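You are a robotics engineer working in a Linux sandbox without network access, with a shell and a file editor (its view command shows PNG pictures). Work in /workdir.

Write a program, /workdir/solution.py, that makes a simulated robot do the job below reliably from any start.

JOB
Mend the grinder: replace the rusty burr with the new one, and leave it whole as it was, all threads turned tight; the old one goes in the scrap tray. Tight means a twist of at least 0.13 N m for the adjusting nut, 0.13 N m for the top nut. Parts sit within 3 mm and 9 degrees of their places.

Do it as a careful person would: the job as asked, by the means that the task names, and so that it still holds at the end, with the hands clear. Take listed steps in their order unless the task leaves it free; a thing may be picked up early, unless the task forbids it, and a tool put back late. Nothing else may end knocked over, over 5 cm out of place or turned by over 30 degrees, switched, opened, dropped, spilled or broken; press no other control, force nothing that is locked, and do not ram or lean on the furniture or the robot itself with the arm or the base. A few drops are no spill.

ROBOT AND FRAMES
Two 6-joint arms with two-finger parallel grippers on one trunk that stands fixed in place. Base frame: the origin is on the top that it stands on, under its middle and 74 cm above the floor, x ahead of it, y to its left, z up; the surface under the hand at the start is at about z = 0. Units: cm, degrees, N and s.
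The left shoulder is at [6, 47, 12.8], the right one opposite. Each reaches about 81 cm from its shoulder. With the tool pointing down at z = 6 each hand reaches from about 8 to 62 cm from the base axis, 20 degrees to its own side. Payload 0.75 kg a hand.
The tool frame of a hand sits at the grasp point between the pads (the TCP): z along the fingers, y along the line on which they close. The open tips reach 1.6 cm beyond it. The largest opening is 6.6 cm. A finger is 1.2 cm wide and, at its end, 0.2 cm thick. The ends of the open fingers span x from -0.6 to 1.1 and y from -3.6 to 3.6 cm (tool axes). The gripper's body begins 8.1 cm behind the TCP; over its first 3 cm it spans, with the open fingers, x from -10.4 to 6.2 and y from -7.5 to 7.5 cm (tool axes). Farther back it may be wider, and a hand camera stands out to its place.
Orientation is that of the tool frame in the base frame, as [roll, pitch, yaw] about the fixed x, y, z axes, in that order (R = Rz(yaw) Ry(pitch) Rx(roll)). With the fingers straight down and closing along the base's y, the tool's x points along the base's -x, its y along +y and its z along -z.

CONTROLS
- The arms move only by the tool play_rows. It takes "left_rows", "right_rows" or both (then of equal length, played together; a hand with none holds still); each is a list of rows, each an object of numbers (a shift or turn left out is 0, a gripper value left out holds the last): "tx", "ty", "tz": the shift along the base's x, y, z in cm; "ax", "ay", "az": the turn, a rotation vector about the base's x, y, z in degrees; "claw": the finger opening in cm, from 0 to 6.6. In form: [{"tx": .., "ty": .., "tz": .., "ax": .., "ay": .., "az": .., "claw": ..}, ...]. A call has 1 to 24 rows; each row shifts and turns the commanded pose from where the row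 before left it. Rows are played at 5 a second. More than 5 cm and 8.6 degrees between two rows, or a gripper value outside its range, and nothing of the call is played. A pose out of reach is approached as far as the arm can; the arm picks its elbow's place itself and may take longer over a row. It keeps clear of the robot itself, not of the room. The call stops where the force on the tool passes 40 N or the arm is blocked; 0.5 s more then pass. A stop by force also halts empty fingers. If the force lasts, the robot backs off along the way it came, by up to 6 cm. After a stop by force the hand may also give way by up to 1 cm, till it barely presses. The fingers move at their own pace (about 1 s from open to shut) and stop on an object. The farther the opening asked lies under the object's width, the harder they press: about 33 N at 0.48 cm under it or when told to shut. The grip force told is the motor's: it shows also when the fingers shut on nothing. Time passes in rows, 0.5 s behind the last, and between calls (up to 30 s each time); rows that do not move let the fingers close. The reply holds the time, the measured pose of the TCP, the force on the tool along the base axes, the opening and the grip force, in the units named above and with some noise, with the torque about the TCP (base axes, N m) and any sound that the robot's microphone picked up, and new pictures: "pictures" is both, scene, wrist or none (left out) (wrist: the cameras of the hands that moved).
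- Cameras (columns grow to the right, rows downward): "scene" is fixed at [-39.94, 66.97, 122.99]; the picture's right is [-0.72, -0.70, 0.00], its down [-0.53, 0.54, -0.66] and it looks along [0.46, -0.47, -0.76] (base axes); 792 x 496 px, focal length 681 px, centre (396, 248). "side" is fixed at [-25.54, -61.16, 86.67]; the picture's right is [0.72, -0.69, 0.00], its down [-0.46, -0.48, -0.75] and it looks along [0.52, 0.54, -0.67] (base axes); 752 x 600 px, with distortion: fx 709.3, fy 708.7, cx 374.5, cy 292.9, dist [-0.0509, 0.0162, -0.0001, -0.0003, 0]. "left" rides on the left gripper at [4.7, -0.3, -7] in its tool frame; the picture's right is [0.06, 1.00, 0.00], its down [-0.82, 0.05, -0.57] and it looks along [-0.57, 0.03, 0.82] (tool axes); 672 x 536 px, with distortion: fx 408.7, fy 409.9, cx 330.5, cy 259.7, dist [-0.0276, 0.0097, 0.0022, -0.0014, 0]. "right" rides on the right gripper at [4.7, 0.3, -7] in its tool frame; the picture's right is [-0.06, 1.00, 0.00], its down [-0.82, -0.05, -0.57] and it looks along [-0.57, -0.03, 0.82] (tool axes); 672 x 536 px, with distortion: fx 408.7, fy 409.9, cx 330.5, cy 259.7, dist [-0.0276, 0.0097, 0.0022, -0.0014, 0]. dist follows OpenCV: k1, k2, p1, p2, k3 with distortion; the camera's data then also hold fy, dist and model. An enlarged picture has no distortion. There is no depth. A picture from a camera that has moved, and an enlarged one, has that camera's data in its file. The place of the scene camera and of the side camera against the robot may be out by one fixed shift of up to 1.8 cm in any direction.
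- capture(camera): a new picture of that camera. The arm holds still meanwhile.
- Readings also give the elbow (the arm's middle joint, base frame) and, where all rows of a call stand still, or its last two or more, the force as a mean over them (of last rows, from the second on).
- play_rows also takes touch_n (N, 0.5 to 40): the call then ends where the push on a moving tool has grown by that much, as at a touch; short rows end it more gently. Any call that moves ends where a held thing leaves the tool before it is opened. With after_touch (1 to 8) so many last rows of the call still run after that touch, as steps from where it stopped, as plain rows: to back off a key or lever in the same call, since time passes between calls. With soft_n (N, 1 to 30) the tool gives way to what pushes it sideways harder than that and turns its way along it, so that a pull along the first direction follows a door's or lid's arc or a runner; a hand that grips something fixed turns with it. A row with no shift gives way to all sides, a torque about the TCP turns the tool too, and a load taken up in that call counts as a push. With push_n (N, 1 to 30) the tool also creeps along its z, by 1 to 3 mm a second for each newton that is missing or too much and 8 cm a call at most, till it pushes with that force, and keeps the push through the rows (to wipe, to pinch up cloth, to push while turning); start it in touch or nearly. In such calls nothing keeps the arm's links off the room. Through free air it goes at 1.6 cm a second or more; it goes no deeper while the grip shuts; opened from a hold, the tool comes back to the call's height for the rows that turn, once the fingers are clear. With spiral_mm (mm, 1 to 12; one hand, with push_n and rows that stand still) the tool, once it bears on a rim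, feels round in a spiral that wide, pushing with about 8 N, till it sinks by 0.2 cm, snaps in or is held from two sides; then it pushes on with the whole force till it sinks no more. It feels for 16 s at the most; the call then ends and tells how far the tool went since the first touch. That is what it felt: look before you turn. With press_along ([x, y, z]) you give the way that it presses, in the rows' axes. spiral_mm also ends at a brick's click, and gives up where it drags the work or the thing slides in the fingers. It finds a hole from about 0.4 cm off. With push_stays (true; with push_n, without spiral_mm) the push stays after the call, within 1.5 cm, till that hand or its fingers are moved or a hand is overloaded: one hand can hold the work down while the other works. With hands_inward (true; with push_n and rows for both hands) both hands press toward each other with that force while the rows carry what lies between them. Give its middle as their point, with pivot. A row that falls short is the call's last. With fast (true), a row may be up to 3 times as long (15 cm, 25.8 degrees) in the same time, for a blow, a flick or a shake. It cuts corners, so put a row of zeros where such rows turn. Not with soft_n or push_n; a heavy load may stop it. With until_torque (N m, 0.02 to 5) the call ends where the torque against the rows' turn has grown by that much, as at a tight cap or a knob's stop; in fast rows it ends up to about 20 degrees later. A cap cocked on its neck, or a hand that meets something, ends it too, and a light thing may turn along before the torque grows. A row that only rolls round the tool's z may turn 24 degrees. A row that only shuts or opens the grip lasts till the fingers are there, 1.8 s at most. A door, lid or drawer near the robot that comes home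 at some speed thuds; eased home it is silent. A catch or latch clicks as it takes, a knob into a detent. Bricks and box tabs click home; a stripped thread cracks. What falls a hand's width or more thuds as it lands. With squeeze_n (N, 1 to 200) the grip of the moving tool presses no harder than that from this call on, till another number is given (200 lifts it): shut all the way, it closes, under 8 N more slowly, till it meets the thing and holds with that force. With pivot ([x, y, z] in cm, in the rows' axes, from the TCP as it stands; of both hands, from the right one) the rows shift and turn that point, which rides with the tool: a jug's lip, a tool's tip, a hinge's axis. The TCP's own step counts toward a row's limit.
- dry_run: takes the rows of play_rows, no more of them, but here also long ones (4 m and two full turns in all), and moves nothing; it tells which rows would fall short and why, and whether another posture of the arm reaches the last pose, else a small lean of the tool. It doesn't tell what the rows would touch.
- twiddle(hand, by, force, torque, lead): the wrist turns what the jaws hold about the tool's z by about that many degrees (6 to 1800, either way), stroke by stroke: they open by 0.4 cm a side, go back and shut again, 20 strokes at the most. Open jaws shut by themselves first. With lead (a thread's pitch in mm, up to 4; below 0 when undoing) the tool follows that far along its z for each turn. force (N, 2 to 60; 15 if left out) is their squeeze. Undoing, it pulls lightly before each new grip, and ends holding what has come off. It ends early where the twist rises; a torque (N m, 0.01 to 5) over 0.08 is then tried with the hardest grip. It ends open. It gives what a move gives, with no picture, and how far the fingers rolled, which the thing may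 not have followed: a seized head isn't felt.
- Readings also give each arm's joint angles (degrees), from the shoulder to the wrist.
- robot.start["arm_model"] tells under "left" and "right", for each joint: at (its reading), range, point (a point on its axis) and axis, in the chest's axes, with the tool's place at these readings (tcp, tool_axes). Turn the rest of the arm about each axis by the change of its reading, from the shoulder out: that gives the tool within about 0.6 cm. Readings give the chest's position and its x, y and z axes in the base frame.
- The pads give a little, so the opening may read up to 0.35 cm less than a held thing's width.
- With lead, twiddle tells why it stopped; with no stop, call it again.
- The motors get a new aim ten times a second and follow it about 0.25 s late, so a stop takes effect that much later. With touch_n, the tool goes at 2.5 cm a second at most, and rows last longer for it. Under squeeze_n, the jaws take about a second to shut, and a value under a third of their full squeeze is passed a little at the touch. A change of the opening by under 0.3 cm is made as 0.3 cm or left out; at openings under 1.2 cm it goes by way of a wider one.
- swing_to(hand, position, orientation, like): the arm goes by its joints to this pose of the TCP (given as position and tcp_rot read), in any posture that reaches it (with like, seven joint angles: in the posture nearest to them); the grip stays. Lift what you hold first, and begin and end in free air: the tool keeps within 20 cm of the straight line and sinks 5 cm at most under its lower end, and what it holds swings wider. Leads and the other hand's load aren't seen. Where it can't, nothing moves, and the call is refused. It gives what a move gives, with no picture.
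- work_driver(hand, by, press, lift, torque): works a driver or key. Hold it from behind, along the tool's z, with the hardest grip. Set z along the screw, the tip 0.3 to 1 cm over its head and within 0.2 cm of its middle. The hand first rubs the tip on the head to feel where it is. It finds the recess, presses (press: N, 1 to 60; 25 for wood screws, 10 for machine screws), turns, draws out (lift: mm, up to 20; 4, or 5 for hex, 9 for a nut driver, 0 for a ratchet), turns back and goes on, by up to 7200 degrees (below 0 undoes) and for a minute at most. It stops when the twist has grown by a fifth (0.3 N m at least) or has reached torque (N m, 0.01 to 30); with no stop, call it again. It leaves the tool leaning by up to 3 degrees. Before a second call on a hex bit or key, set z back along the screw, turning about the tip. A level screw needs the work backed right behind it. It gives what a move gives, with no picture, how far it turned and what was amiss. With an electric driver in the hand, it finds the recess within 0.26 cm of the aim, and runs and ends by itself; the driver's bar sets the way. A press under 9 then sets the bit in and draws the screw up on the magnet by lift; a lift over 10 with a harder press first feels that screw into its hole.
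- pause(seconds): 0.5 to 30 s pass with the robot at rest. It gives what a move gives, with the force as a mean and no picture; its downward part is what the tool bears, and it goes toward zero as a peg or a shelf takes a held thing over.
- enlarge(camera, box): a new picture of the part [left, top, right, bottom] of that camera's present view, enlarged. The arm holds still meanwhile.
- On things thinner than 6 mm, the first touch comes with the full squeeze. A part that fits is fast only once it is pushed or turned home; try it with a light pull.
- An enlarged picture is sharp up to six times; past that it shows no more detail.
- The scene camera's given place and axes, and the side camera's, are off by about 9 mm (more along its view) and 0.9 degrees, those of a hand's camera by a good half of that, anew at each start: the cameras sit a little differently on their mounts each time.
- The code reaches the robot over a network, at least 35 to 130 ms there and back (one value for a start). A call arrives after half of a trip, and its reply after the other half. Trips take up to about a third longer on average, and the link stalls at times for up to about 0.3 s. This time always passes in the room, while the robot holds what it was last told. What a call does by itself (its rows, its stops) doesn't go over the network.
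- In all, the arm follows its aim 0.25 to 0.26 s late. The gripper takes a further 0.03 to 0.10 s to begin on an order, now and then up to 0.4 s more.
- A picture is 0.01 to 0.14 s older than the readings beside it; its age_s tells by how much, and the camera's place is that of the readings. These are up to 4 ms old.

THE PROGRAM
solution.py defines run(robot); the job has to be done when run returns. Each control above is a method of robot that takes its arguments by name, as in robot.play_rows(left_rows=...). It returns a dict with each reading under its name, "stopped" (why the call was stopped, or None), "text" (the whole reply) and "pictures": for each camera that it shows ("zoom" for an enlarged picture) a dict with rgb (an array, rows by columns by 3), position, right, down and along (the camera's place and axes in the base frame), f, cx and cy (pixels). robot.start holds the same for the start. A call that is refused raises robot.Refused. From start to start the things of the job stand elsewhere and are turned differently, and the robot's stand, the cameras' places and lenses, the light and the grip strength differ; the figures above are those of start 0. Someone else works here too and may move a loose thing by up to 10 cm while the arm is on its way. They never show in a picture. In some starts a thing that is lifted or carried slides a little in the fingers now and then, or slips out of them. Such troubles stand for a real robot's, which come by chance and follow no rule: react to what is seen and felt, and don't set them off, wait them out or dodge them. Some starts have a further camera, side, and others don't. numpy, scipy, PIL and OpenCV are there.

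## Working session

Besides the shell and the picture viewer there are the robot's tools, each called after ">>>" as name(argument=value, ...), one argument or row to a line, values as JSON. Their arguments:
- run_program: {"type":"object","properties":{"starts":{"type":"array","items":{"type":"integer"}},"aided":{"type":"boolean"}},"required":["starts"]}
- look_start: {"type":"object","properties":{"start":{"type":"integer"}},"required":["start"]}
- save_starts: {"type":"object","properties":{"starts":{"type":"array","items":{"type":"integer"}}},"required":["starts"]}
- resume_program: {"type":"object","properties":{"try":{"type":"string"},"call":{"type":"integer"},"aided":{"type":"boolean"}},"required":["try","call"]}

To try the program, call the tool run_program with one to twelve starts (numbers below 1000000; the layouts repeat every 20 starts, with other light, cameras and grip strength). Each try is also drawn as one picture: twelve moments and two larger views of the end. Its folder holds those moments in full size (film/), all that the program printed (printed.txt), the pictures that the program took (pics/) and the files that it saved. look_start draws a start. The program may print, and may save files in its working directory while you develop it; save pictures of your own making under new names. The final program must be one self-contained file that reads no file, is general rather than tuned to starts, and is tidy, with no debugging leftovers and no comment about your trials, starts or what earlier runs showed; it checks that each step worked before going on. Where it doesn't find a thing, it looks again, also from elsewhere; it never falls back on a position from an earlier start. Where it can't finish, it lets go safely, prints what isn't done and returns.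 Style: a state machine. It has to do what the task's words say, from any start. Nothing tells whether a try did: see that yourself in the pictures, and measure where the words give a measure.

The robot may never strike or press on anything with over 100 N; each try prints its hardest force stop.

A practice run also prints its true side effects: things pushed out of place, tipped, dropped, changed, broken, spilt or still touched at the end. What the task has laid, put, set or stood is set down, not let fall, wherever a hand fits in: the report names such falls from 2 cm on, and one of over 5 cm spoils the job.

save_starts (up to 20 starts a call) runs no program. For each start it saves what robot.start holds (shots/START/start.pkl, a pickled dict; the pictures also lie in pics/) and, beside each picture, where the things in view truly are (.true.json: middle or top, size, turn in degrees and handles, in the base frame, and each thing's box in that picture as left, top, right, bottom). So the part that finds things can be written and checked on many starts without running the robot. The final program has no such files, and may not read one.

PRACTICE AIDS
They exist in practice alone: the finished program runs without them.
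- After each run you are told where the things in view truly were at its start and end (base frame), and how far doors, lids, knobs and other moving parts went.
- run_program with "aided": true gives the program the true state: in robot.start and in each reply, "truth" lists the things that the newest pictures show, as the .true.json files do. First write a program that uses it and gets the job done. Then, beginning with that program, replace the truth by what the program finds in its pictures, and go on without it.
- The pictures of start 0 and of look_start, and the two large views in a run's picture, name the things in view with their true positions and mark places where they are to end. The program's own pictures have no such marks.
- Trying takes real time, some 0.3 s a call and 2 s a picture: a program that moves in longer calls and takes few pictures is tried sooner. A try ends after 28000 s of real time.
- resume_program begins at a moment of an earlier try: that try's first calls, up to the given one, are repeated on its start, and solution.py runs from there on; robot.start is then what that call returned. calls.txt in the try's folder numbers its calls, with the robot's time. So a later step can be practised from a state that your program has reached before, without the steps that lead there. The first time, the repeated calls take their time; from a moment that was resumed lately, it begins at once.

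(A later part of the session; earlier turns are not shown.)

```bash
cd /workdir && cat src/a_geom.py src/b_model.py
```

```text
from collections import namedtuple
from contextlib import suppress
from copy import copy
from typing import NamedTuple

import cv2
import numpy as np
from scipy import ndimage
from scipy.spatial import cKDTree
from scipy.spatial.transform import Rotation

# ---------------------------------------------------------------- geometry (cm, degrees)

inv = np.linalg.inv
norm = np.linalg.norm


def frame(at=(0, 0, 0), turn=(0, 0, 0)):
    """Rigid transform from a position and a rotation vector."""
    T = np.eye(4)
    T[:3, :3] = Rotation.from_rotvec(np.array(turn, float), degrees=True).as_matrix()
    T[:3, 3] = at
    return T


def upright(x, y, z=0.0, yaw=0.0):
    return frame((x, y, z), (0, 0, yaw))


def apply(T, points):
    return np.asarray(points, float) @ T[:3, :3].T + T[:3, 3]


def turn_of(T):
    return Rotation.from_matrix(T[:3, :3]).as_rotvec(degrees=True)


def twist_of(T):
    return np.r_[T[:3, 3], turn_of(T)]


def yaw_of(T):
    return np.degrees(np.arctan2(T[1, 0], T[0, 0]))


def tilt_of(T):
    return np.degrees(np.arccos(np.clip(abs(T[2, 2]), 0, 1)))


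def wrap(angle, period=360.0):
    return (angle + period / 2) % period - period / 2


def bearing(v):
    return np.degrees(np.arctan2(v[1], v[0]))


def heading(yaw):
    return np.array([np.cos(np.radians(yaw)), np.sin(np.radians(yaw))])


def spread(*sigmas):
    return np.diag(np.square(np.array(sigmas, float)))


def jacobian(function, x):
    here = function(x)
    return np.array([function(x + 1e-3 * d) - here for d in np.eye(len(x))]).T / 1e-3


def shifted(T, by):
    return frame(by) @ T


def raised(T, by):
    return shifted(T, (0, 0, by))


def levelled(T):
    return upright(*T[:3, 3], yaw_of(T))


def lattice(centre, reach, step):
    line = np.arange(-round(reach / step), round(reach / step) + 1) * step
    return np.stack(np.meshgrid(line, line), -1).reshape(-1, 2) + centre


# ---------------------------------------------------------------- shapes

PAINT = dict(table=(175, 163, 130), wood=(115, 70, 38), red=(150, 42, 34), iron=(52, 51, 50), brass=(135, 95, 20),
             blue=(62, 86, 94), steel=(140, 135, 120), rust=(105, 62, 36), green=(62, 98, 58), black=(24, 23, 20))

# A convex piece. Its outline counts with that weight; a crease shows even against its own paint.
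# A shape is a list of them from the bottom up.
Solid = namedtuple('Solid', 'name paint points weight crease', defaults=(1.0, False))


class Part(NamedTuple):
    """A part of the grinder."""
    shape: list
    seat: float             # the height of its foot on the shaft
    height: float
    width: float            # where it is gripped
    tips: float             # the height of the fingertips on it
    period: int = 0         # the turn after which it fits again; 0 if it fits at any
    pitch: float = 0.0
    thread: float = 0.0     # the length of its thread
    droop: float = 0.0      # how far it tips while it is loose on the shaft
    drag: float = 0.0       # how far the nut above it drags it round
    rolls: tuple = ()       # the angles about its x axis at which it can come to lie after a fall
    handle: tuple = ()      # the point by which it is taken then
    sure: float = 0.88      # the share of its outline that tells it from everything else in a picture


def lathe(*profile, at=(0, 0)):
    """Points of a turned shape from (radius, z) pairs."""
    ring = np.array([heading(a) for a in np.arange(0, 360, 5.0)])
    return np.concatenate([np.c_[r * ring + at, np.full(len(ring), z)] for r, z in profile])


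def block(*profile, corner=0.0):
    """Points of a square shape from (half width, z) pairs."""
    angles = np.add.outer(np.arange(4) * 90.0, np.linspace(0, 90, 5) if corner else [45.0])
    return np.array([[*((half - corner) * np.sign(heading(row.mean())) + corner * heading(a)), z]
                     for half, z in profile for row in angles for a in row])


def placed(solids, T):
    return [solid._replace(points=apply(T, solid.points)) for solid in solids]


def radius_of(solids):
    return max(norm(solid.points[:, :2], axis=1).max() for solid in solids)


def fingers(opening):
    shape = np.array([(0.85, 0.2, 1.6), (0.85, -0.012, 1.6), (-0.12, -0.015, 1.6), (2.1, 2.9, -4.6),
                      (-2.95, 0.78, -6.1), (-1, 4, -6.1)]) + (0, opening / 2, 0)
    return [Solid('finger', 'black', shape * (1, side, 1)) for side in (1, -1)]


def burr_shape(paint):
    return [Solid('foot', paint, lathe((1.71, 0)), 0.3, True),
            Solid('cone', paint, lathe((1.71, 0), (1.71, 0.3), (1.25, 2.0)), 0.3),
            Solid('neck', paint, lathe((1.25, 2.0), (1.25, 3.6)), 0.5),
            Solid('face', paint, lathe((1.25, 3.6)), 1, True),
            Solid('hole', 'black', block((0.68, 3.6)), 1, True)]


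def crank_shape():
    x = np.linspace(1.1, 7.9, 10)
    y = 0.71 * np.sin((x - 1.27) / 7.2 * 2 * np.pi)
    across = [0.56 * heading(90 + np.degrees(np.arctan(slope))) for slope in np.gradient(y, x)]
    cuts = [[(*(p + side * d), z) for side in (-1, 1) for z in (0, 0.33)] for p, d in zip(np.c_[x, y], across)]
    return [*[Solid('arm', 'iron', np.array(a + b)) for a, b in zip(cuts, cuts[1:])],
            Solid('arm', 'iron', lathe((0.98, 0), (0.98, 0.33), at=(8.5, 0))),
            Solid('hub', 'iron', lathe((1.3, 0), (1.3, 1.4))),
            Solid('hole', 'black', block((0.44, 1.4)), 1, True),
            Solid('stem', 'wood', lathe((0.55, 0.3), (0.65, 1.9), at=(8.5, 0)), 0),
            Solid('knob', 'wood', lathe((0.8, 1.7), (1.27, 2.14), (1.27, 3.28), (0.8, 3.7), at=(8.5, 0)))]


def ring_shape(paint, radius, height, hole):
    return [Solid('wall', paint, lathe((radius, 0), (radius, height)), 0.5),
            Solid('face', paint, lathe((radius, height)), 1, True), hole]


PARTS = {
    'rusty burr': Part(burr_shape('rust'), 8.2, 3.6, 2.5, 2.35, 90, rolls=(98,), handle=(0, 0, 2.9)),
    'burr': Part(burr_shape('steel'), 8.2, 3.6, 2.5, 2.35, 90, rolls=(98,), handle=(0, 0, 2.9)),
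    'cover': Part([Solid('dome', 'red', lathe((5, 0.55), (5, 0.79), (3.9, 1.66), (3, 2.2))),
                   Solid('boss', 'red', lathe((1.575, 2.25), (1.575, 3.65)), 0.4, True),
                   Solid('hole', 'steel', lathe((0.655, 3.7)), 1, True)], 10.3, 3.7, 3.15, 2.6),
    'adjusting nut': Part(ring_shape('brass', 2.09, 1.1, Solid('hole', 'brass', lathe((0.66, 1.1)), 1, True)),
                          14.0, 1.1, 4.2, 0.2, 0, 0.175, 1.1),
    'collar': Part(ring_shape('blue', 1.4, 0.9, Solid('hole', 'black', block((0.44, 0.9)), 1, True)),
                   15.1, 0.9, 2.8, 0.22, 90),
    'crank': Part(crank_shape(), 16.0, 1.4, 2.6, 0.3, 360, droop=5.5, drag=4.5,
                  rolls=(86, -86), handle=(8.5, 0, 2.7)),
    'top nut': Part([Solid('hole', 'black', lathe((0.35, -0.01)), 1, True),
                     Solid('cap', 'brass', lathe((1.25, 0), (1.25, 1.28), (0.98, 1.76), (0.45, 1.99)))],
                    17.4, 2.0, 2.5, 0.3, 0, 0.1, 0.6, rolls=(90, 180), handle=(0, 0, 0.8))}
UPPER_PARTS = ['cover', 'adjusting nut', 'collar', 'crank', 'top nut']
TRAY = [Solid('tray', 'green', block((5.2, 0), (5.5, 1.6), (5.5, 2.2), corner=1.2))]
THINGS = {**PARTS, 'tray': Part(TRAY, 0, 2.2, 11, 0, 90, sure=0.62)}
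TRAY_FLOOR = 0.4
CLEAR = 19.1        # a part whose foot is this high is off the shaft
BODY = [Solid('foot', 'wood', block((6.69, 0.1), (6.69, 1.05), corner=0.25)),
        Solid('box', 'wood', block((5.75, 0.9), (5.75, 6.6)), 0),
        Solid('plate', 'wood', block((6.36, 6.85), (6.36, 7.34), corner=0.25)),
        Solid('throat', 'iron', lathe((3, 7.4), (4.8, 10)), 0),
        Solid('hopper', 'iron', lathe((5, 10), (5, 10.8))),
        Solid('bowl', 'black', lathe((4.635, 10.8)), 1, True)]
TRUNK = [Solid('trunk', 'iron', lathe((radius, top), at=(x, 0))) for x, radius, top in
         ((0, 5, 5), (0, 3.2, 13), (-1, 2, 60))]


def grounded(solids, pose):
    """The pose, raised or lowered till the solids touch the table."""
    return raised(pose, -min(solid.points[:, 2].min() for solid in placed(solids, pose)))


def rolled(name, roll):
    """The pose of a thing that lies on the table, rolled over by that angle."""
    thing = THINGS[name]
    return grounded(thing.shape, frame(turn=(roll, 0, 0)) @ upright(0, 0, -thing.height / 2)) if roll else np.eye(4)


def shaft_above(z):
    """What shows of the shaft over that height."""
    sections = [('big square', block, 0.6, 8.6, 11.6, 0), ('thread', lathe, 0.6, 11.8, 14.85, 1),
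                ('square', block, 0.4, 15.0, 17.27, 0.5), ('tip', lathe, 0.3, 17.4, 18.5, 1)]
    return [Solid(name, 'steel', form((half, max(low, z)), (half, high)), weight)
            for name, form, half, low, high, weight in sections if high > z + 0.1]


def grinder_shape(stack, unsure=None):
    """The grinder with parts at these heights on its shaft. Only what is sure to be in place counts for its outline."""
    solids, top = list(BODY), 0
    for name, height in stack.items():
        for solid in placed(PARTS[name].shape, upright(0, 0, height)):
            loose = name == unsure or solid.name in ('arm', 'knob', 'foot', 'cone')
            solids += [] if solid.name == 'hole' else [solid._replace(weight=0 if loose else solid.weight)]
        top = height + PARTS[name].height
    return solids + shaft_above(top)


def columns(solids):
    """The room that solids take up on the table, as points with the height of their tops."""
    points = []
    for solid in solids:
        rim = cv2.convexHull(solid.points[:, :2].astype(np.float32))
        grid = lattice(rim[:, 0].mean(0), np.ptp(rim[:, 0], axis=0).max() / 2, 0.8)
        inside = [point for point in grid if cv2.pointPolygonTest(rim, point.tolist(), False) > 0]
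        points += [(*point, solid.points[:, 2].max()) for point in [*rim[::3, 0], *inside]]
    return np.array(points)
```

```bash
cd /workdir && cat src/c_vision.py
```

```text
# ---------------------------------------------------------------- outline tracking

def log_colour(rgb):
    """Brightness and two hue channels; shading and colour cast only add to them."""
    r, g, b = np.moveaxis(np.log(np.asarray(rgb, np.float32) + 10), -1, 0)
    return np.stack([(r + g + b) / 4, 1.6 * (r - g), 1.1 * (g - b)], -1)


class View:
    """An undistorted picture with its pinhole camera and the camera's pose as read."""

    def __init__(self, picture):
        rgb = np.ascontiguousarray(picture['rgb'])
        self.size = np.array(rgb.shape[1::-1])
        self.f = picture['f']
        self.centre = np.array([picture['cx'], picture['cy']]) - 0.5
        if 'dist' in picture:
            ideal = np.array([[self.f, 0, self.centre[0]], [0, self.f, self.centre[1]], [0, 0, 1]])
            real = ideal.copy()
            real[1, 1] = picture['fy']
            maps = cv2.initUndistortRectifyMap(real, np.array(picture['dist'], float), None, ideal,
                                               rgb.shape[1::-1], cv2.CV_32FC1)
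            rgb = cv2.remap(rgb, *maps, cv2.INTER_CUBIC, borderMode=cv2.BORDER_REPLICATE)
        self.rgb = rgb.astype(np.float32)
        u, _, v = np.linalg.svd(np.c_[picture['right'], picture['down'], picture['along']])
        self.read = np.eye(4)
        self.read[:3, :3] = u @ v
        self.read[:3, 3] = picture['position']
        self.levels = {}

    def project(self, points):
        """Pixels of points given in the camera's frame."""
        return self.f * points[..., :2] / np.maximum(points[..., 2:], 0.3) + self.centre

    def inside(self, pixels, margin=0):
        return np.all((pixels >= margin) & (pixels <= self.size - 1 - margin), -1)

    def sample(self, pixels):
        p = pixels.astype(np.float32)
        return cv2.remap(self.rgb, p[..., 0], p[..., 1], cv2.INTER_LINEAR, borderMode=cv2.BORDER_REPLICATE)

    def box_round(self, point, half):
        """A box of the picture's shape, half as high as that, round a point given in the camera's frame."""
        half = self.size * min(half / self.size[1], 0.5)
        middle = np.clip(self.project(point), half, self.size - half)
        return [int(edge) for edge in (*(middle - half), *(middle + half))]

    def on_level(self, camera, pixels, z):
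        """Where the rays through the pixels meet the level z, for that camera pose."""
        p = np.asarray(pixels, float)
        rays = np.concatenate([(p - self.centre) / self.f, np.ones_like(p[..., :1])], -1) @ camera[:3, :3].T
        return camera[:3, 3] + rays * (z - camera[2, 3]) / np.minimum(rays[..., 2:], -1e-3)

    def reduced(self, scale):
        """At that scale: the colours, less the cast that the table shows, and the edges across eight directions."""
        if scale not in self.levels:
            small = cv2.resize(self.rgb, None, fx=scale, fy=scale, interpolation=cv2.INTER_AREA)
            colour = cv2.GaussianBlur(log_colour(small).astype(np.float32), (0, 0), 0.9)
            down, right = np.gradient(colour, axis=(0, 1))
            total = np.hypot(norm(down, axis=2), norm(right, axis=2)) + 1e-6
            slopes = [norm(c * right + s * down, axis=2) for c, s in map(heading, np.arange(8) * 22.5)]
            edges = [cv2.dilate(d / (d + 0.02) * (d / total) ** 6, np.ones((2, 2))) for d in slopes]
            casts = np.r_[(colour - log_colour(PAINT['table'])).reshape(-1, 3), np.zeros((1, 3))]
            cast = np.median(casts[norm(casts * (0.5, 1, 1), axis=1) < 0.3], 0)
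            self.levels = {scale: (colour - cast, np.array(edges, np.float32))}
        return self.levels[scale]


class Outline:
    """Points on the visible outlines of bodies, each given as (solids, pose in the camera), back to front."""

    def __init__(self, view, bodies, traced=None, spacing=5.0):
        solids = [(b, solid) for b, (shape, pose) in enumerate(bodies)
                  for solid in (shape if pose[:3, 2] @ pose[:3, 3] < 0 else shape[::-1])]
        layers = np.zeros(view.size[::-1], np.uint8)
        samples = []
        for k, (b, solid) in enumerate(solids):
            seen = apply(bodies[b][1], solid.points)
            pixels = view.project(seen)
            hull = cv2.convexHull(pixels.astype(np.float32), returnPoints=False)[:, 0]
            cv2.fillConvexPoly(layers, np.round(pixels[hull] * 8).astype(np.int32), k + 1, shift=3)
            if not solid.weight or (traced is not None and b not in traced):
                continue
            after = np.roll(hull, -1)
            along = pixels[after] - pixels[hull]
            length = norm(along, axis=1) + 1e-9
            ends = np.cumsum(length)
            arc = np.arange(spacing / 2, ends[-1], spacing)
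            e = np.searchsorted(ends, arc)
            i, j, t = hull[e], after[e], 1 - (ends[e] - arc) / length[e]
            at = pixels[i] + t[:, None] * along[e]
            t = t * seen[i, 2] / (t * seen[i, 2] + (1 - t) * seen[j, 2])
            points = solid.points[i] + t[:, None] * (solid.points[j] - solid.points[i])
            normal = np.c_[along[e, 1], -along[e, 0]] / length[e, None]
            samples.append(np.c_[np.full(len(e), k), points, at, normal, i, j, t][view.inside(at, 5)])
        rows = np.concatenate(samples) if samples else np.zeros((0, 11))
        own, at, normal = rows[:, 0].astype(int) + 1, rows[:, 4:6], rows[:, 6:8]

        def layer(offset):
            p = np.clip(np.round(at + offset * normal).astype(int), 0, view.size - 1)
            return layers[p[:, 1], p[:, 0]]

        paints = log_colour([PAINT['table']] + [PAINT[s.paint] for _, s in solids])
        step = paints[layer(2.5)] - paints[own]
        crease = np.array([False] + [s.crease for _, s in solids])[own]
        keep = (layer(-1.5) <= own) & (layer(-3.5) <= own) & (layer(2.5) < own) & (layer(4) < own)
        keep &= crease | (norm(step, axis=1) > 0.05)
        own, rows = own[keep] - 1, rows[keep]
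        self.view, self.layers, self.solids, self.rows = view, layers, solids, rows
        self.points, self.pixels, self.normal, self.step = rows[:, 1:4], rows[:, 4:6], rows[:, 6:8], step[keep]
        self.body = np.array([b for b, _ in solids])[own]
        self.weight = np.array([s.weight for _, s in solids], float)[own]
        self.paint = np.array([s.paint for _, s in solids])[own]

    def search(self, reach):
        """Offset along its normal of the likeliest colour edge for each point, and the edge's quality (0 to 1)."""
        count = len(self.pixels)
        if not count:
            return np.zeros(0), np.zeros(0)
        offsets = np.arange(-reach - 3, reach + 3.01, 0.5)
        line = self.pixels[:, None] + offsets[None, :, None] * self.normal[:, None]
        tangent = self.normal[:, None, ::-1] * [1, -1]
        profile = np.mean([self.view.sample(line + s * tangent) for s in (-2, -1, 0, 1, 2)], 0)
        slope = ndimage.gaussian_filter1d(profile, 1.8, axis=1, order=1) * 2
        change = ndimage.gaussian_filter1d(log_colour(profile), 1.8, axis=1, order=1) * 2
        strength = norm(change, axis=2)
        size = norm(self.step, axis=1)
        agree = np.einsum('nkc,nc->nk', change, self.step) / (strength * size[:, None] + 1e-6)
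        trust = np.clip(size / 0.7, 0, 1)[:, None]
        strength *= 1 - trust + trust * np.clip(0.25 + agree, 0, 1)
        strength *= self.view.inside(line, 1)
        score = np.sqrt(strength) * np.exp(-0.5 * (offsets / (1.2 * reach)) ** 2)
        peak = np.zeros(score.shape, bool)
        peak[:, 6:-6] = (strength[:, 6:-6] >= strength[:, 5:-7]) & (strength[:, 6:-6] > strength[:, 7:-5])
        best = np.clip(np.argmax(score * peak, 1), 6, len(offsets) - 7)
        n = np.arange(count)
        quality = np.clip((strength[n, best] - 0.012) / 0.04, 0, 1) * peak[n, best]
        window = best[:, None] + np.arange(-4, 5)
        ridge = np.einsum('nkc,nc->nk', slope[n[:, None], window], slope[n, best])
        top = 1 + np.argmax(ridge[:, 1:-1], 1)
        a, b, c = (ridge[n, top + d] for d in (-1, 0, 1))
        fine = np.clip(0.5 * (a - c) / np.minimum(a - 2 * b + c, -1e-6), -1, 1)
        return offsets[best + top - 4] + 0.5 * fine, quality


class Fit:
    """A body's pose in the camera, fitted to edges about a guess with that covariance in the body's axes."""

    def __init__(self, view, solids, guess, covariance, reach, behind=(), before=()):
        prior = inv(covariance)
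        self.view, self.pose, self.support = view, guess, 0.0
        self.outline, self.hit = None, np.zeros(0, bool)
        self.information = np.zeros((6, 6))
        state = np.zeros(6)
        reaches = [reach]
        while reaches[-1] > 3:
            reaches.append(max(3, reaches[-1] * 0.6))
        for reach in reaches + [2.5]:
            outline = Outline(view, [*behind, (solids, self.pose), *before], traced=[len(behind)])
            if len(outline.pixels) < 8:
                return
            offset, quality = outline.search(reach)
            target = outline.pixels + offset[:, None] * outline.normal

            def misfit(x):
                seen = view.project(apply(guess @ frame(x[:3], x[3:]), outline.points))
                return np.sum((seen - target) * outline.normal, 1)

            slopes = jacobian(misfit, state)
            noise = max(1.5, reach / 2)
            for scale in np.array([0.6, 0.4, 0.3, 0.25, 0.2]) * reach:
                miss = misfit(state)
                weight = outline.weight * quality / (1 + (miss / scale) ** 2) / noise ** 2
                information = slopes.T @ (weight[:, None] * slopes)
                state = state - np.linalg.solve(information + prior, slopes.T @ (weight * miss) + prior @ state)
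            self.pose = guess @ frame(state[:3], state[3:])
        self.outline, self.information = outline, information
        self.hit = (np.abs(misfit(state)) < 1.0 + view.f / 1000) & (quality > 0.2)
        self.support = float(np.average(self.hit, weights=outline.weight))

    @property
    def tint(self):
        """How much of the hue of its paints the picture has inside the hindmost body: about 1, or about 0."""
        if self.outline is None:
            return 0.0
        paints = [PAINT[solid.paint] for body, solid in self.outline.solids if body == 0]
        layers, table = self.outline.layers, log_colour(PAINT['table'])
        inside = (layers > 0) & (layers <= len(paints))
        seen = (log_colour(self.view.rgb[inside]) - table)[:, 1:]
        due = (log_colour(paints) - table)[layers[inside] - 1, 1:]
        return np.sum(seen * due + 0.025) / (np.sum(due * due + 0.025) + 1e-6)


def likeness(colour, paint):
    """From 0 for the table's colour to 1 for the paint's."""
    away, off = (norm((colour - log_colour(PAINT[name])) * (0.5, 1, 1), axis=-1) for name in ('table', paint))
    return away / (away + off + 0.05)


def sweep(view, camera, solids, centre, reach, yaws, before, stance=np.eye(4)):
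    """The likeliest poses for solids in that stance within reach of the centre, best first, from a grid search."""
    to_camera, size = inv(camera), radius_of(solids)
    middle = (0, 0, np.mean([solid.points[:, 2].mean() for solid in placed(solids, stance)]))
    covered = Outline(view, before, traced=[]).layers > 0
    tile = reach / (2 * int(reach / (0.4 * abs(camera[2, 3] - centre[2] - middle[2])) + 0.5) + 1)
    tiles = []
    for anchor in lattice(centre[:2], reach - tile, 2 * tile):
        seen = apply(to_camera, np.r_[anchor, centre[2]] + middle)
        if 3 < seen[2] < 65 and view.inside(view.project(seen), -10):
            tiles.append((2.0 ** -max(0, int(np.log2(size / 30 * view.f / seen[2]))), seen[2], anchor))
    found = []
    for scale, depth, anchor in sorted(tiles, key=lambda t: t[0]):
        colour, edges = view.reduced(scale)
        step = 2 * depth / (view.f * scale)
        shifts = lattice((0, 0), tile, step)
        for yaw in yaws:
            pose = upright(*anchor, centre[2], yaw) @ stance
            outline = Outline(view, [(solids, to_camera @ pose)], spacing=3 / scale)
            if len(outline.pixels) < 12:
                continue
            pixels = view.project(apply(to_camera @ pose, outline.points) + (shifts @ to_camera[:3, :2].T)[:, None])
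            column, row = np.moveaxis(np.clip(pixels, 0, view.size - 1).astype(int), -1, 0)
            weight = outline.weight * (view.inside(pixels) & ~covered[row, column])
            limit = np.array(colour.shape[1::-1]) - 1
            on, within = (np.clip((pixels + 0.5) * scale - d * outline.normal, 0, limit).astype(int) for d in (0, 2))
            direction = np.round(np.degrees(np.arctan2(*outline.normal.T[::-1])) / 22.5).astype(int) % 8
            score = edges[direction, on[..., 1], on[..., 0]]
            for paint in np.unique(outline.paint):
                own = outline.paint == paint
                score[:, own] += likeness(colour[within[:, own, 1], within[:, own, 0]], paint)
            score = (score * weight).sum(1) / np.maximum(weight.sum(1), 0.6 * outline.weight.sum())
            found.append((score.max(), shifted(pose, (*shifts[score.argmax()], 0))))
    poses = []
    for _, pose in sorted(found, key=lambda f: -f[0]):
        if all(norm(apply(pose, (size, 0, 0)) - apply(other, (size, 0, 0))) > size / 3 for other in poses):
            poses.append(pose)
    return poses


def table_coloured(colours):
    """Which of these colours are like the greater part of them."""
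    off = colours - np.median(colours[likeness(colours, 'black') < 0.35], 0)
    return (norm(off[:, 1:], axis=1) < 0.06) & (np.abs(off[:, 0]) < 0.3)


def red_patches(view, camera, level):
    """The area and the middle of each red patch, taken to lie on that level."""
    colour = log_colour(cv2.GaussianBlur(view.rgb, (0, 0), 1.5))
    mask = (colour[..., 1] / 1.6 - colour[..., 2] / 1.1 > 0.3).astype(np.uint8)
    count, labels = cv2.connectedComponents(cv2.morphologyEx(mask, cv2.MORPH_OPEN, np.ones((3, 3))))
    patches = []
    for label in range(1, count):
        hull = cv2.convexHull(np.argwhere(labels == label)[:, ::-1].astype(np.float32))[:, 0]
        patch = cv2.moments(view.on_level(camera, hull, level)[:, :2].astype(np.float32))
        patches += [(patch['m00'], np.array([patch['m10'], patch['m01']]) / patch['m00'])] if patch['m00'] > 1 else []
    return patches


def best(fits, least=8):
    """The best supported of the fits that rest on enough outline points, or None."""
    return max((fit for fit in fits if len(fit.hit) >= least), key=lambda fit: fit.support, default=None)


def sound(fit, support):
    return fit is not None and fit.support >= support
```

```bash
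cd /workdir && cat src/d_arm.py src/e_calib.py
```

```text
# ---------------------------------------------------------------- an arm

JOINTS = [0, 1, 3, 4, 5, 6]
BAND = np.array([0.2, 0.6, 0.3, 0.3, 0.25, 0.25])       # how far a joint trails its aim before it moves
LEAVE = np.array([0.03, 0.05, 0.05, 0.5, 0.4, 0.4])     # joint errors not worth chasing
PADS = np.array([0.25, 0, 1.1])                         # where the fingertips bear on a part, in the tool's frame
TIPS = 1.6                                              # how far the fingertips reach beyond the TCP
TRAVEL = 26.0                                           # height of the TCP on its way from place to place


class Trouble(Exception):
    """A step did not go as it should."""


def pointing_down(at, yaw, lean=0.0):
    """Tool pose with the camera looking toward the yaw; a lean swings the fingertips that way."""
    return upright(*at, yaw) @ frame(turn=(0, 180 - lean, 0))


def facing(tool):
    return bearing(-tool[:2, 0])


def crosswise(hold):
    """Whether a part that is held like that lies across the fingers."""
    return hold[2, 2] > -0.8


def row_of(step):
    return dict(zip(('tx', 'ty', 'tz', 'ax', 'ay', 'az'), step.tolist()))


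class Arm:
    """Moves one arm in true coordinates, allowing for its joints' offsets and friction."""

    def __init__(self, robot, side):
        self.robot, self.side = robot, side
        model, chest = robot.start['arm_model'][side], np.array(robot.start['chest position'], float)
        chest = np.round(chest, 1)
        axes = np.array(model['axis'], float)[JOINTS]
        self.axes = axes / norm(axes, axis=1)[:, None]
        self.points = np.array(model['point'], float)[JOINTS] + chest
        self.zero = np.array(model['at'], float)[JOINTS]
        self.limits = np.array(model['range'], float)[JOINTS]
        self.shoulder = self.points[1]
        u, _, v = np.linalg.svd(np.array(model['tool_axes'], float).T)
        self.tip = np.eye(4)
        self.tip[:3, :3], self.tip[:3, 3] = u @ v, model['tcp'] + chest
        self.upper, self.fore, self.length = norm(np.diff([*self.points[[1, 2, 4]], self.tip[:3, 3]], axis=0), axis=1)
        self.handed = np.sign(self.axes[5, 2])
        self.offsets, self.sag = np.zeros(6), np.zeros(6)
        self.hold = None
        self.note(robot.start)
        self.aim = self.solve(pointing_down(self.read[:3, 3], 0), self.q)
        self.lens = View(robot.start['pictures'][side])
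        self.mount = inv(self.read) @ self.lens.read

    def forward(self, q, slopes=False):
        T, lines = np.eye(4), []
        for axis, point, angle in zip(self.axes, self.points, q - self.zero):
            lines.append((apply(T, point), T[:3, :3] @ axis))
            T = T @ frame(point, axis * angle) @ frame(-point)
        T = T @ self.tip
        if slopes:
            return T, np.array([np.r_[np.radians(np.cross(a, T[:3, 3] - p)), a] for p, a in lines]).T
        return T

    def solve(self, T, q, free=slice(0, 6), rounds=30):
        """Joint angles for the tool pose; with three joints free, for its working point alone."""
        q = np.array(q, float)
        point = self.point if free.stop == 3 else np.zeros(3)
        for _ in range(rounds):
            now, slopes = self.forward(q, True)
            miss = np.r_[apply(T, point) - apply(now, point), turn_of(T @ inv(now))][free]
            if norm(miss) < 1e-3:
                break
            slopes = slopes[free, free]
            step = slopes.T @ np.linalg.solve(slopes @ slopes.T + 1e-5 * np.eye(len(miss)), miss)
            q[free] += step * min(1, 20 / np.abs(step).max())
        return q

    def note(self, reply):
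        """Takes over the readings of a reply."""
        side = self.side
        self.read = frame(reply[side + '_position'])
        self.read[:3, :3] = Rotation.from_euler('xyz', reply[side + '_tcp_rot'], degrees=True).as_matrix()
        self.q = self.solve(self.read, np.array(reply[side + '_joint angles'])[JOINTS], rounds=2)
        self.force = np.array(reply[side + '_wrist_force'])
        self.twist = -np.dot(reply[side + '_moment'], self.read[:3, 2])
        self.opening = reply[side + '_opening']
        self.reply = reply
        return reply

    @property
    def pose(self):
        return self.forward(self.q + self.offsets)

    @property
    def camera(self):
        return self.pose @ self.mount

    @property
    def point(self):
        """The point of the tool that has to be in the right place: the foot of what it holds, else its pads."""
        return PADS if self.hold is None else self.hold[:3, 3]

    @property
    def roll(self):
        """How far the wrist is rolled anticlockwise from the middle of its range."""
        return self.handed * self.q[5]

    def outward(self, at):
        return bearing(np.asarray(at)[:2] - self.shoulder[:2])

    def attitude(self, tool):
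        """The tool's lean (a rotation vector) and roll, reckoned from the arm's own plane."""
        own = upright(0, 0, 0, -self.outward(tool[:3, 3])) @ tool
        axis = np.cross((0, 0, -1), own[:3, 2])
        lean = axis * tilt_of(own) / max(norm(axis), 1e-9)
        return np.r_[lean[:2], facing(frame(turn=-lean) @ own)]

    def posed(self, at, attitude):
        lean = frame(turn=(*attitude[:2], 0))
        return upright(*at, self.outward(at)) @ lean @ pointing_down((0, 0, 0), attitude[2])

    def wrist(self, tool):
        return apply(tool, (0, 0, -self.length))

    def spare(self, tool):
        """How much farther the arm could stretch from this pose."""
        return self.upper + self.fore - norm(self.wrist(tool) - self.shoulder)

    def reaches(self, tool):
        near = norm((self.wrist(tool) - self.shoulder)[:2]) < 18
        return tool[2, 2] < -0.6 and self.spare(tool) > 1.2 and abs(self.attitude(tool)[2]) < 162 and not near

    def eased(self, tool):
        """The pose, leaning outward as far as it takes to reach it."""
        attitude = self.attitude(tool)
        while self.spare(tool) < 1.0 and attitude[1] > -70:
            attitude[1] -= 0.5
            tool = self.posed(tool[:3, 3], attitude)
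        return tool

    def balls(self, tool, opening):
        """The forearm and the hand as balls: x, y, z and radius."""
        half = opening / 2
        hand = np.array([(0.3, half + 0.3, 1, 0.7), (0.2, half + 1, -1.5, 1.5), (-0.5, half + 2, -4.5, 2.5),
                         (0, 4.5, -10.5, 3.2), (3.8, 1.5, -9, 2.6), (-7.5, 2, -10.8, 3), (0, 1, -15, 5)])
        hand = np.r_[hand, hand * (1, -1, 1, 1)]
        wrist = self.wrist(tool)
        span = wrist - self.shoulder
        rise = np.arcsin(span[2] / norm(span)) + np.arccos(min(norm(span) / (self.upper + self.fore), 1))
        elbow = self.shoulder + self.upper * np.r_[np.cos(rise) * heading(bearing(span)), np.sin(rise)]
        forearm = np.c_[np.linspace(wrist, elbow, 7), np.full(7, 3.8)]
        return np.r_[np.c_[apply(tool, hand[:, :3]), hand[:, 3]], forearm]

    @property
    def slack(self):
        """Where in its friction band each joint is aimed."""
        return np.clip(self.aim - self.q - self.sag, -BAND, BAND)

    def rows(self, postures):
        """The rows that take the command from the present aim through these postures."""
        aim, rows = self.aim, []
        for posture in postures:
            before, after = self.forward(aim), self.forward(posture + self.sag)
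            turn = 23.9 if np.allclose(aim[:5], (posture + self.sag)[:5]) else 8.4
            step = np.r_[after[:3, 3] - before[:3, 3], turn_of(after @ inv(before))]
            parts = int(max(norm(step[:3]) / 4.5, norm(step[3:]) / turn)) + 1
            rows += [row_of(step / parts)] * parts
            aim = posture + self.sag
        return rows

    def play(self, postures, free=True, **options):
        """Aims the joints at these angles in turn, over and above their sag, which moves in free air reveal."""
        start, rows = self.q, self.rows(postures)
        self.aim = postures[-1] + self.sag
        for first in range(0, len(rows), 24):
            reply = self.note(self.robot.play_rows(**{self.side + '_rows': rows[first:first + 24]}, **options))
            if reply['stopped'] or 'out of reach' in reply['text']:
                raise Trouble(f'the {self.side} arm did not get through ({reply["stopped"] or "out of reach"})')
        if free:
            moved = self.q - start
            slack = np.where(np.abs(moved) > 2 * BAND, 0.5 * (self.slack + BAND * np.sign(moved)), self.slack)
            self.sag = np.clip(self.aim - self.q - slack, -2, 2)
            self.aim = self.q + slack + self.sag

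    def anchor(self):
        """Gives the arm its present pose as an outright command, so that its aim is known exactly."""
        self.sag = np.zeros(6)
        self.aim = self.q
        angles = Rotation.from_matrix(self.read[:3, :3]).as_euler('xyz', degrees=True)
        with suppress(self.robot.Refused):
            self.note(self.robot.swing_to(hand=self.side, position=self.read[:3, 3].tolist(),
                                          orientation=angles.tolist(), like=self.reply[self.side + '_joint angles']))

    def path(self, start, target, pace, turn):
        """Poses along a straight line; the wrist rolls the way that its limits allow."""
        start, end = (np.r_[T[:3, 3], self.attitude(T)] for T in (start, self.eased(target)))
        change = end - start
        count = int(max(norm(change[:3]) / pace, norm(change[3:5]) * 1.4 / turn, abs(change[5]) / turn)) + 1
        return [self.eased(self.posed(point[:3], point[3:])) for point in np.linspace(start, end, count + 1)[1:]]

    def route(self, target):
        """Up to the travelling height, across, and down to the target."""
        here = self.pose
        if norm((here - target)[:2, 3]) < 1 and abs(wrap(facing(here) - facing(target))) < 15:
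            return [target]
        height = max(TRAVEL, target[2, 3])
        return [raised(T, height - T[2, 3]) for T in (here, target) if T[2, 3] < height - 1] + [target]

    def allows(self, target):
        """Whether the robot would let the hand travel to the target."""
        poses = [self.pose]
        for corner in self.route(target):
            poses += self.path(poses[-1], corner, 25, 60)
        steps = [np.r_[(b - a)[:3, 3], turn_of(b @ inv(a))] for a, b in zip(poses, poses[1:])]
        return 'fall short' not in self.robot.dry_run(**{self.side + '_rows': [row_of(s) for s in steps]})['text']

    def glide(self, target, pace=3.0):
        """A straight move of that many cm a row."""
        q, slack, postures = self.q + self.offsets, self.slack, []
        for pose in self.path(self.pose, target, pace, 7):
            following = self.solve(pose, q)
            slack = np.clip(slack + 5 * (following - q), -BAND, BAND)
            q = following
            postures.append(q - self.offsets + slack)
        self.play(postures)

    def travel(self, target):
        for corner in self.route(target):
            self.glide(corner)

    def nudge(self, target, free=True):
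        """A short move in which each joint is first taken across its friction band."""
        now, target = self.q + self.offsets, self.eased(target)
        goal = self.solve(target, now)
        goal[3:] = np.where(np.abs(goal - now) < LEAVE, now, goal)[3:]
        step = self.solve(target, goal, slice(0, 3)) - now
        moving = np.abs(step) > np.minimum(LEAVE, 0.05)
        self.play([self.q + np.where(moving, BAND * np.sign(step), 0.5 * self.slack) + moving * step], free)

    def miss(self, target):
        """How far the tool is from the target: sideways, in height, and turned."""
        pose, target = self.pose, self.eased(target)
        shift = apply(pose, self.point) - apply(target, self.point)
        return np.array([norm(shift[:2]), abs(shift[2]), norm(turn_of(inv(pose) @ target))])

    def settle(self, target, sideways, height=0.15, free=True):
        """Nudges the tool to the target, asking a little less with every try."""
        for attempt in range(14):
            if np.all(self.miss(target) < np.array([sideways, height, 0.9]) * (1 + max(0, attempt - 5) / 6)):
                return
            self.nudge(target, free)
        if np.any(self.miss(target) > (0.3 + sideways, 0.3 + height, 3)):
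            raise Trouble(f'the {self.side} hand does not come to its place')

    def creep(self, target, step, firm=np.inf):
        """Straight up or down in short corrected steps. False where the push against the tool grows that firm."""
        rise = (apply(target, self.point) - apply(self.pose, self.point))[2]
        count = int(abs(rise) / step) + 1
        pushes = [0.0]
        for left in range(count - 1, -1, -1):
            self.nudge(raised(target, -rise * left / count), free=False)
            push = -np.sign(rise) * self.force[2]
            if push > max(np.median(pushes), 0) + firm:
                return False
            pushes.append(push)
        return True

    def relax(self):
        """Stops pushing on whatever the tool touches."""
        self.play([self.q], free=False)

    def spin(self, by, sink=0.0, **options):
        """Turns the hand anticlockwise about its axis while the other joints rest, or sink by so many cm."""
        q = self.solve(raised(self.pose, -sink), self.q + self.offsets) - self.offsets
        roll = np.eye(6)[5] * self.handed * (by + BAND[5] * np.sign(by))
        self.play([q + roll * t for t in np.linspace(0, 1, int(abs(by) / 23) + 2)], free=False, **options)

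    def spin_on(self, by):
        """Turns the hand a little farther and leaves the aim of the other joints as it is."""
        self.play([self.aim - self.sag + np.eye(6)[5] * self.handed * by], free=False)

    def steady_twist(self):
        """The mean of several readings of the twist."""
        twists = [self.twist]
        for _ in range(3):
            self.note(self.robot.pause(seconds=0.5))
            twists.append(self.twist)
        return np.mean(twists)

    def grip(self, opening):
        self.note(self.robot.play_rows(**{self.side + '_rows': [{'claw': float(min(opening, 6.6))}]}))

    def grips(self, width):
        return abs(self.opening + 0.1 - width) < 0.3 and self.reply[self.side + '_grip_force'] > 8

    def look(self, box=None):
        if box is None:
            return View(self.robot.capture(camera=self.side)['pictures'][self.side])
        return View(self.robot.enlarge(camera=self.side, box=box)['pictures']['zoom'])

    def hand(self):
        """The fingers as a body in the hand's camera."""
        return fingers(self.opening), inv(self.mount)


# ---------------------------------------------------------------- calibration

class Calibration:
    """Kalman filter over both arms' joint offsets and camera mounts and the grinder's place."""

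    def __init__(self, arms):
        self.arms = arms
        self.mounts = [arm.mount for arm in arms]
        self.state = np.zeros(27)
        self.covariance = spread(*[1.2, 1.5, 2, 3, 2.5, 4, 0.05, 0.05, 0.06, 0.15, 0.15, 0.15] * 2, 2, 2, 10)
        self.postures = [arm.q for arm in arms]

    @property
    def grinder(self):
        return upright(*self.state[24:26], 0, self.state[26])

    def place_grinder(self, pose, sigma):
        self.state[24:] = *pose[:2, 3], yaw_of(pose)
        self.covariance[24:], self.covariance[:, 24:] = 0, 0
        self.loosen(sigma, 4 * sigma)

    def loosen(self, shift, turn):
        """The grinder may have been moved by about that much."""
        self.covariance[24:, 24:] += spread(shift, shift, turn)

    def set_mount(self, arm, mount):
        self.mounts[self.arms.index(arm)] = arm.mount = mount

    def camera(self, arm, state):
        k = self.arms.index(arm)
        own = state[12 * k:12 * k + 12]
        return arm.forward(arm.q + own[:6]) @ self.mounts[k] @ frame(own[6:9], own[9:])

    def expected(self, arm, state):
        return inv(self.camera(arm, state)) @ upright(*state[24:26], 0, state[26])

    def predict(self, arm):
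        """The grinder's pose in the arm's camera, and its covariance."""
        k = self.arms.index(arm)
        travel = np.minimum(np.abs(arm.q - self.postures[k]) / 30, 1)
        self.covariance[12 * k:12 * k + 6, 12 * k:12 * k + 6] += np.diag(0.03 ** 2 + 0.08 ** 2 * travel)
        self.postures[k] = arm.q
        pose = self.expected(arm, self.state)
        slopes = jacobian(lambda x: twist_of(inv(pose) @ self.expected(arm, x)), self.state)
        return pose, slopes @ self.covariance @ slopes.T

    def update(self, arm, fit):
        weight = inv(np.eye(6) + fit.information @ spread(0.01, 0.01, 0.02, 0.05, 0.05, 0.1)) @ fit.information
        prior, state = inv(self.covariance), self.state.copy()

        def misfit(x):
            return twist_of(inv(fit.pose) @ self.expected(arm, x))

        for _ in range(2):
            slopes = jacobian(misfit, state)
            normal = prior + slopes.T @ weight @ slopes
            state -= np.linalg.solve(normal, prior @ (state - self.state) + slopes.T @ weight @ misfit(state))
        self.state, self.covariance = state, inv(normal)
        for k, each in enumerate(self.arms):
            own = state[12 * k:12 * k + 12]
            each.offsets, each.mount = own[:6], self.mounts[k] @ frame(own[6:9], own[9:])
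```

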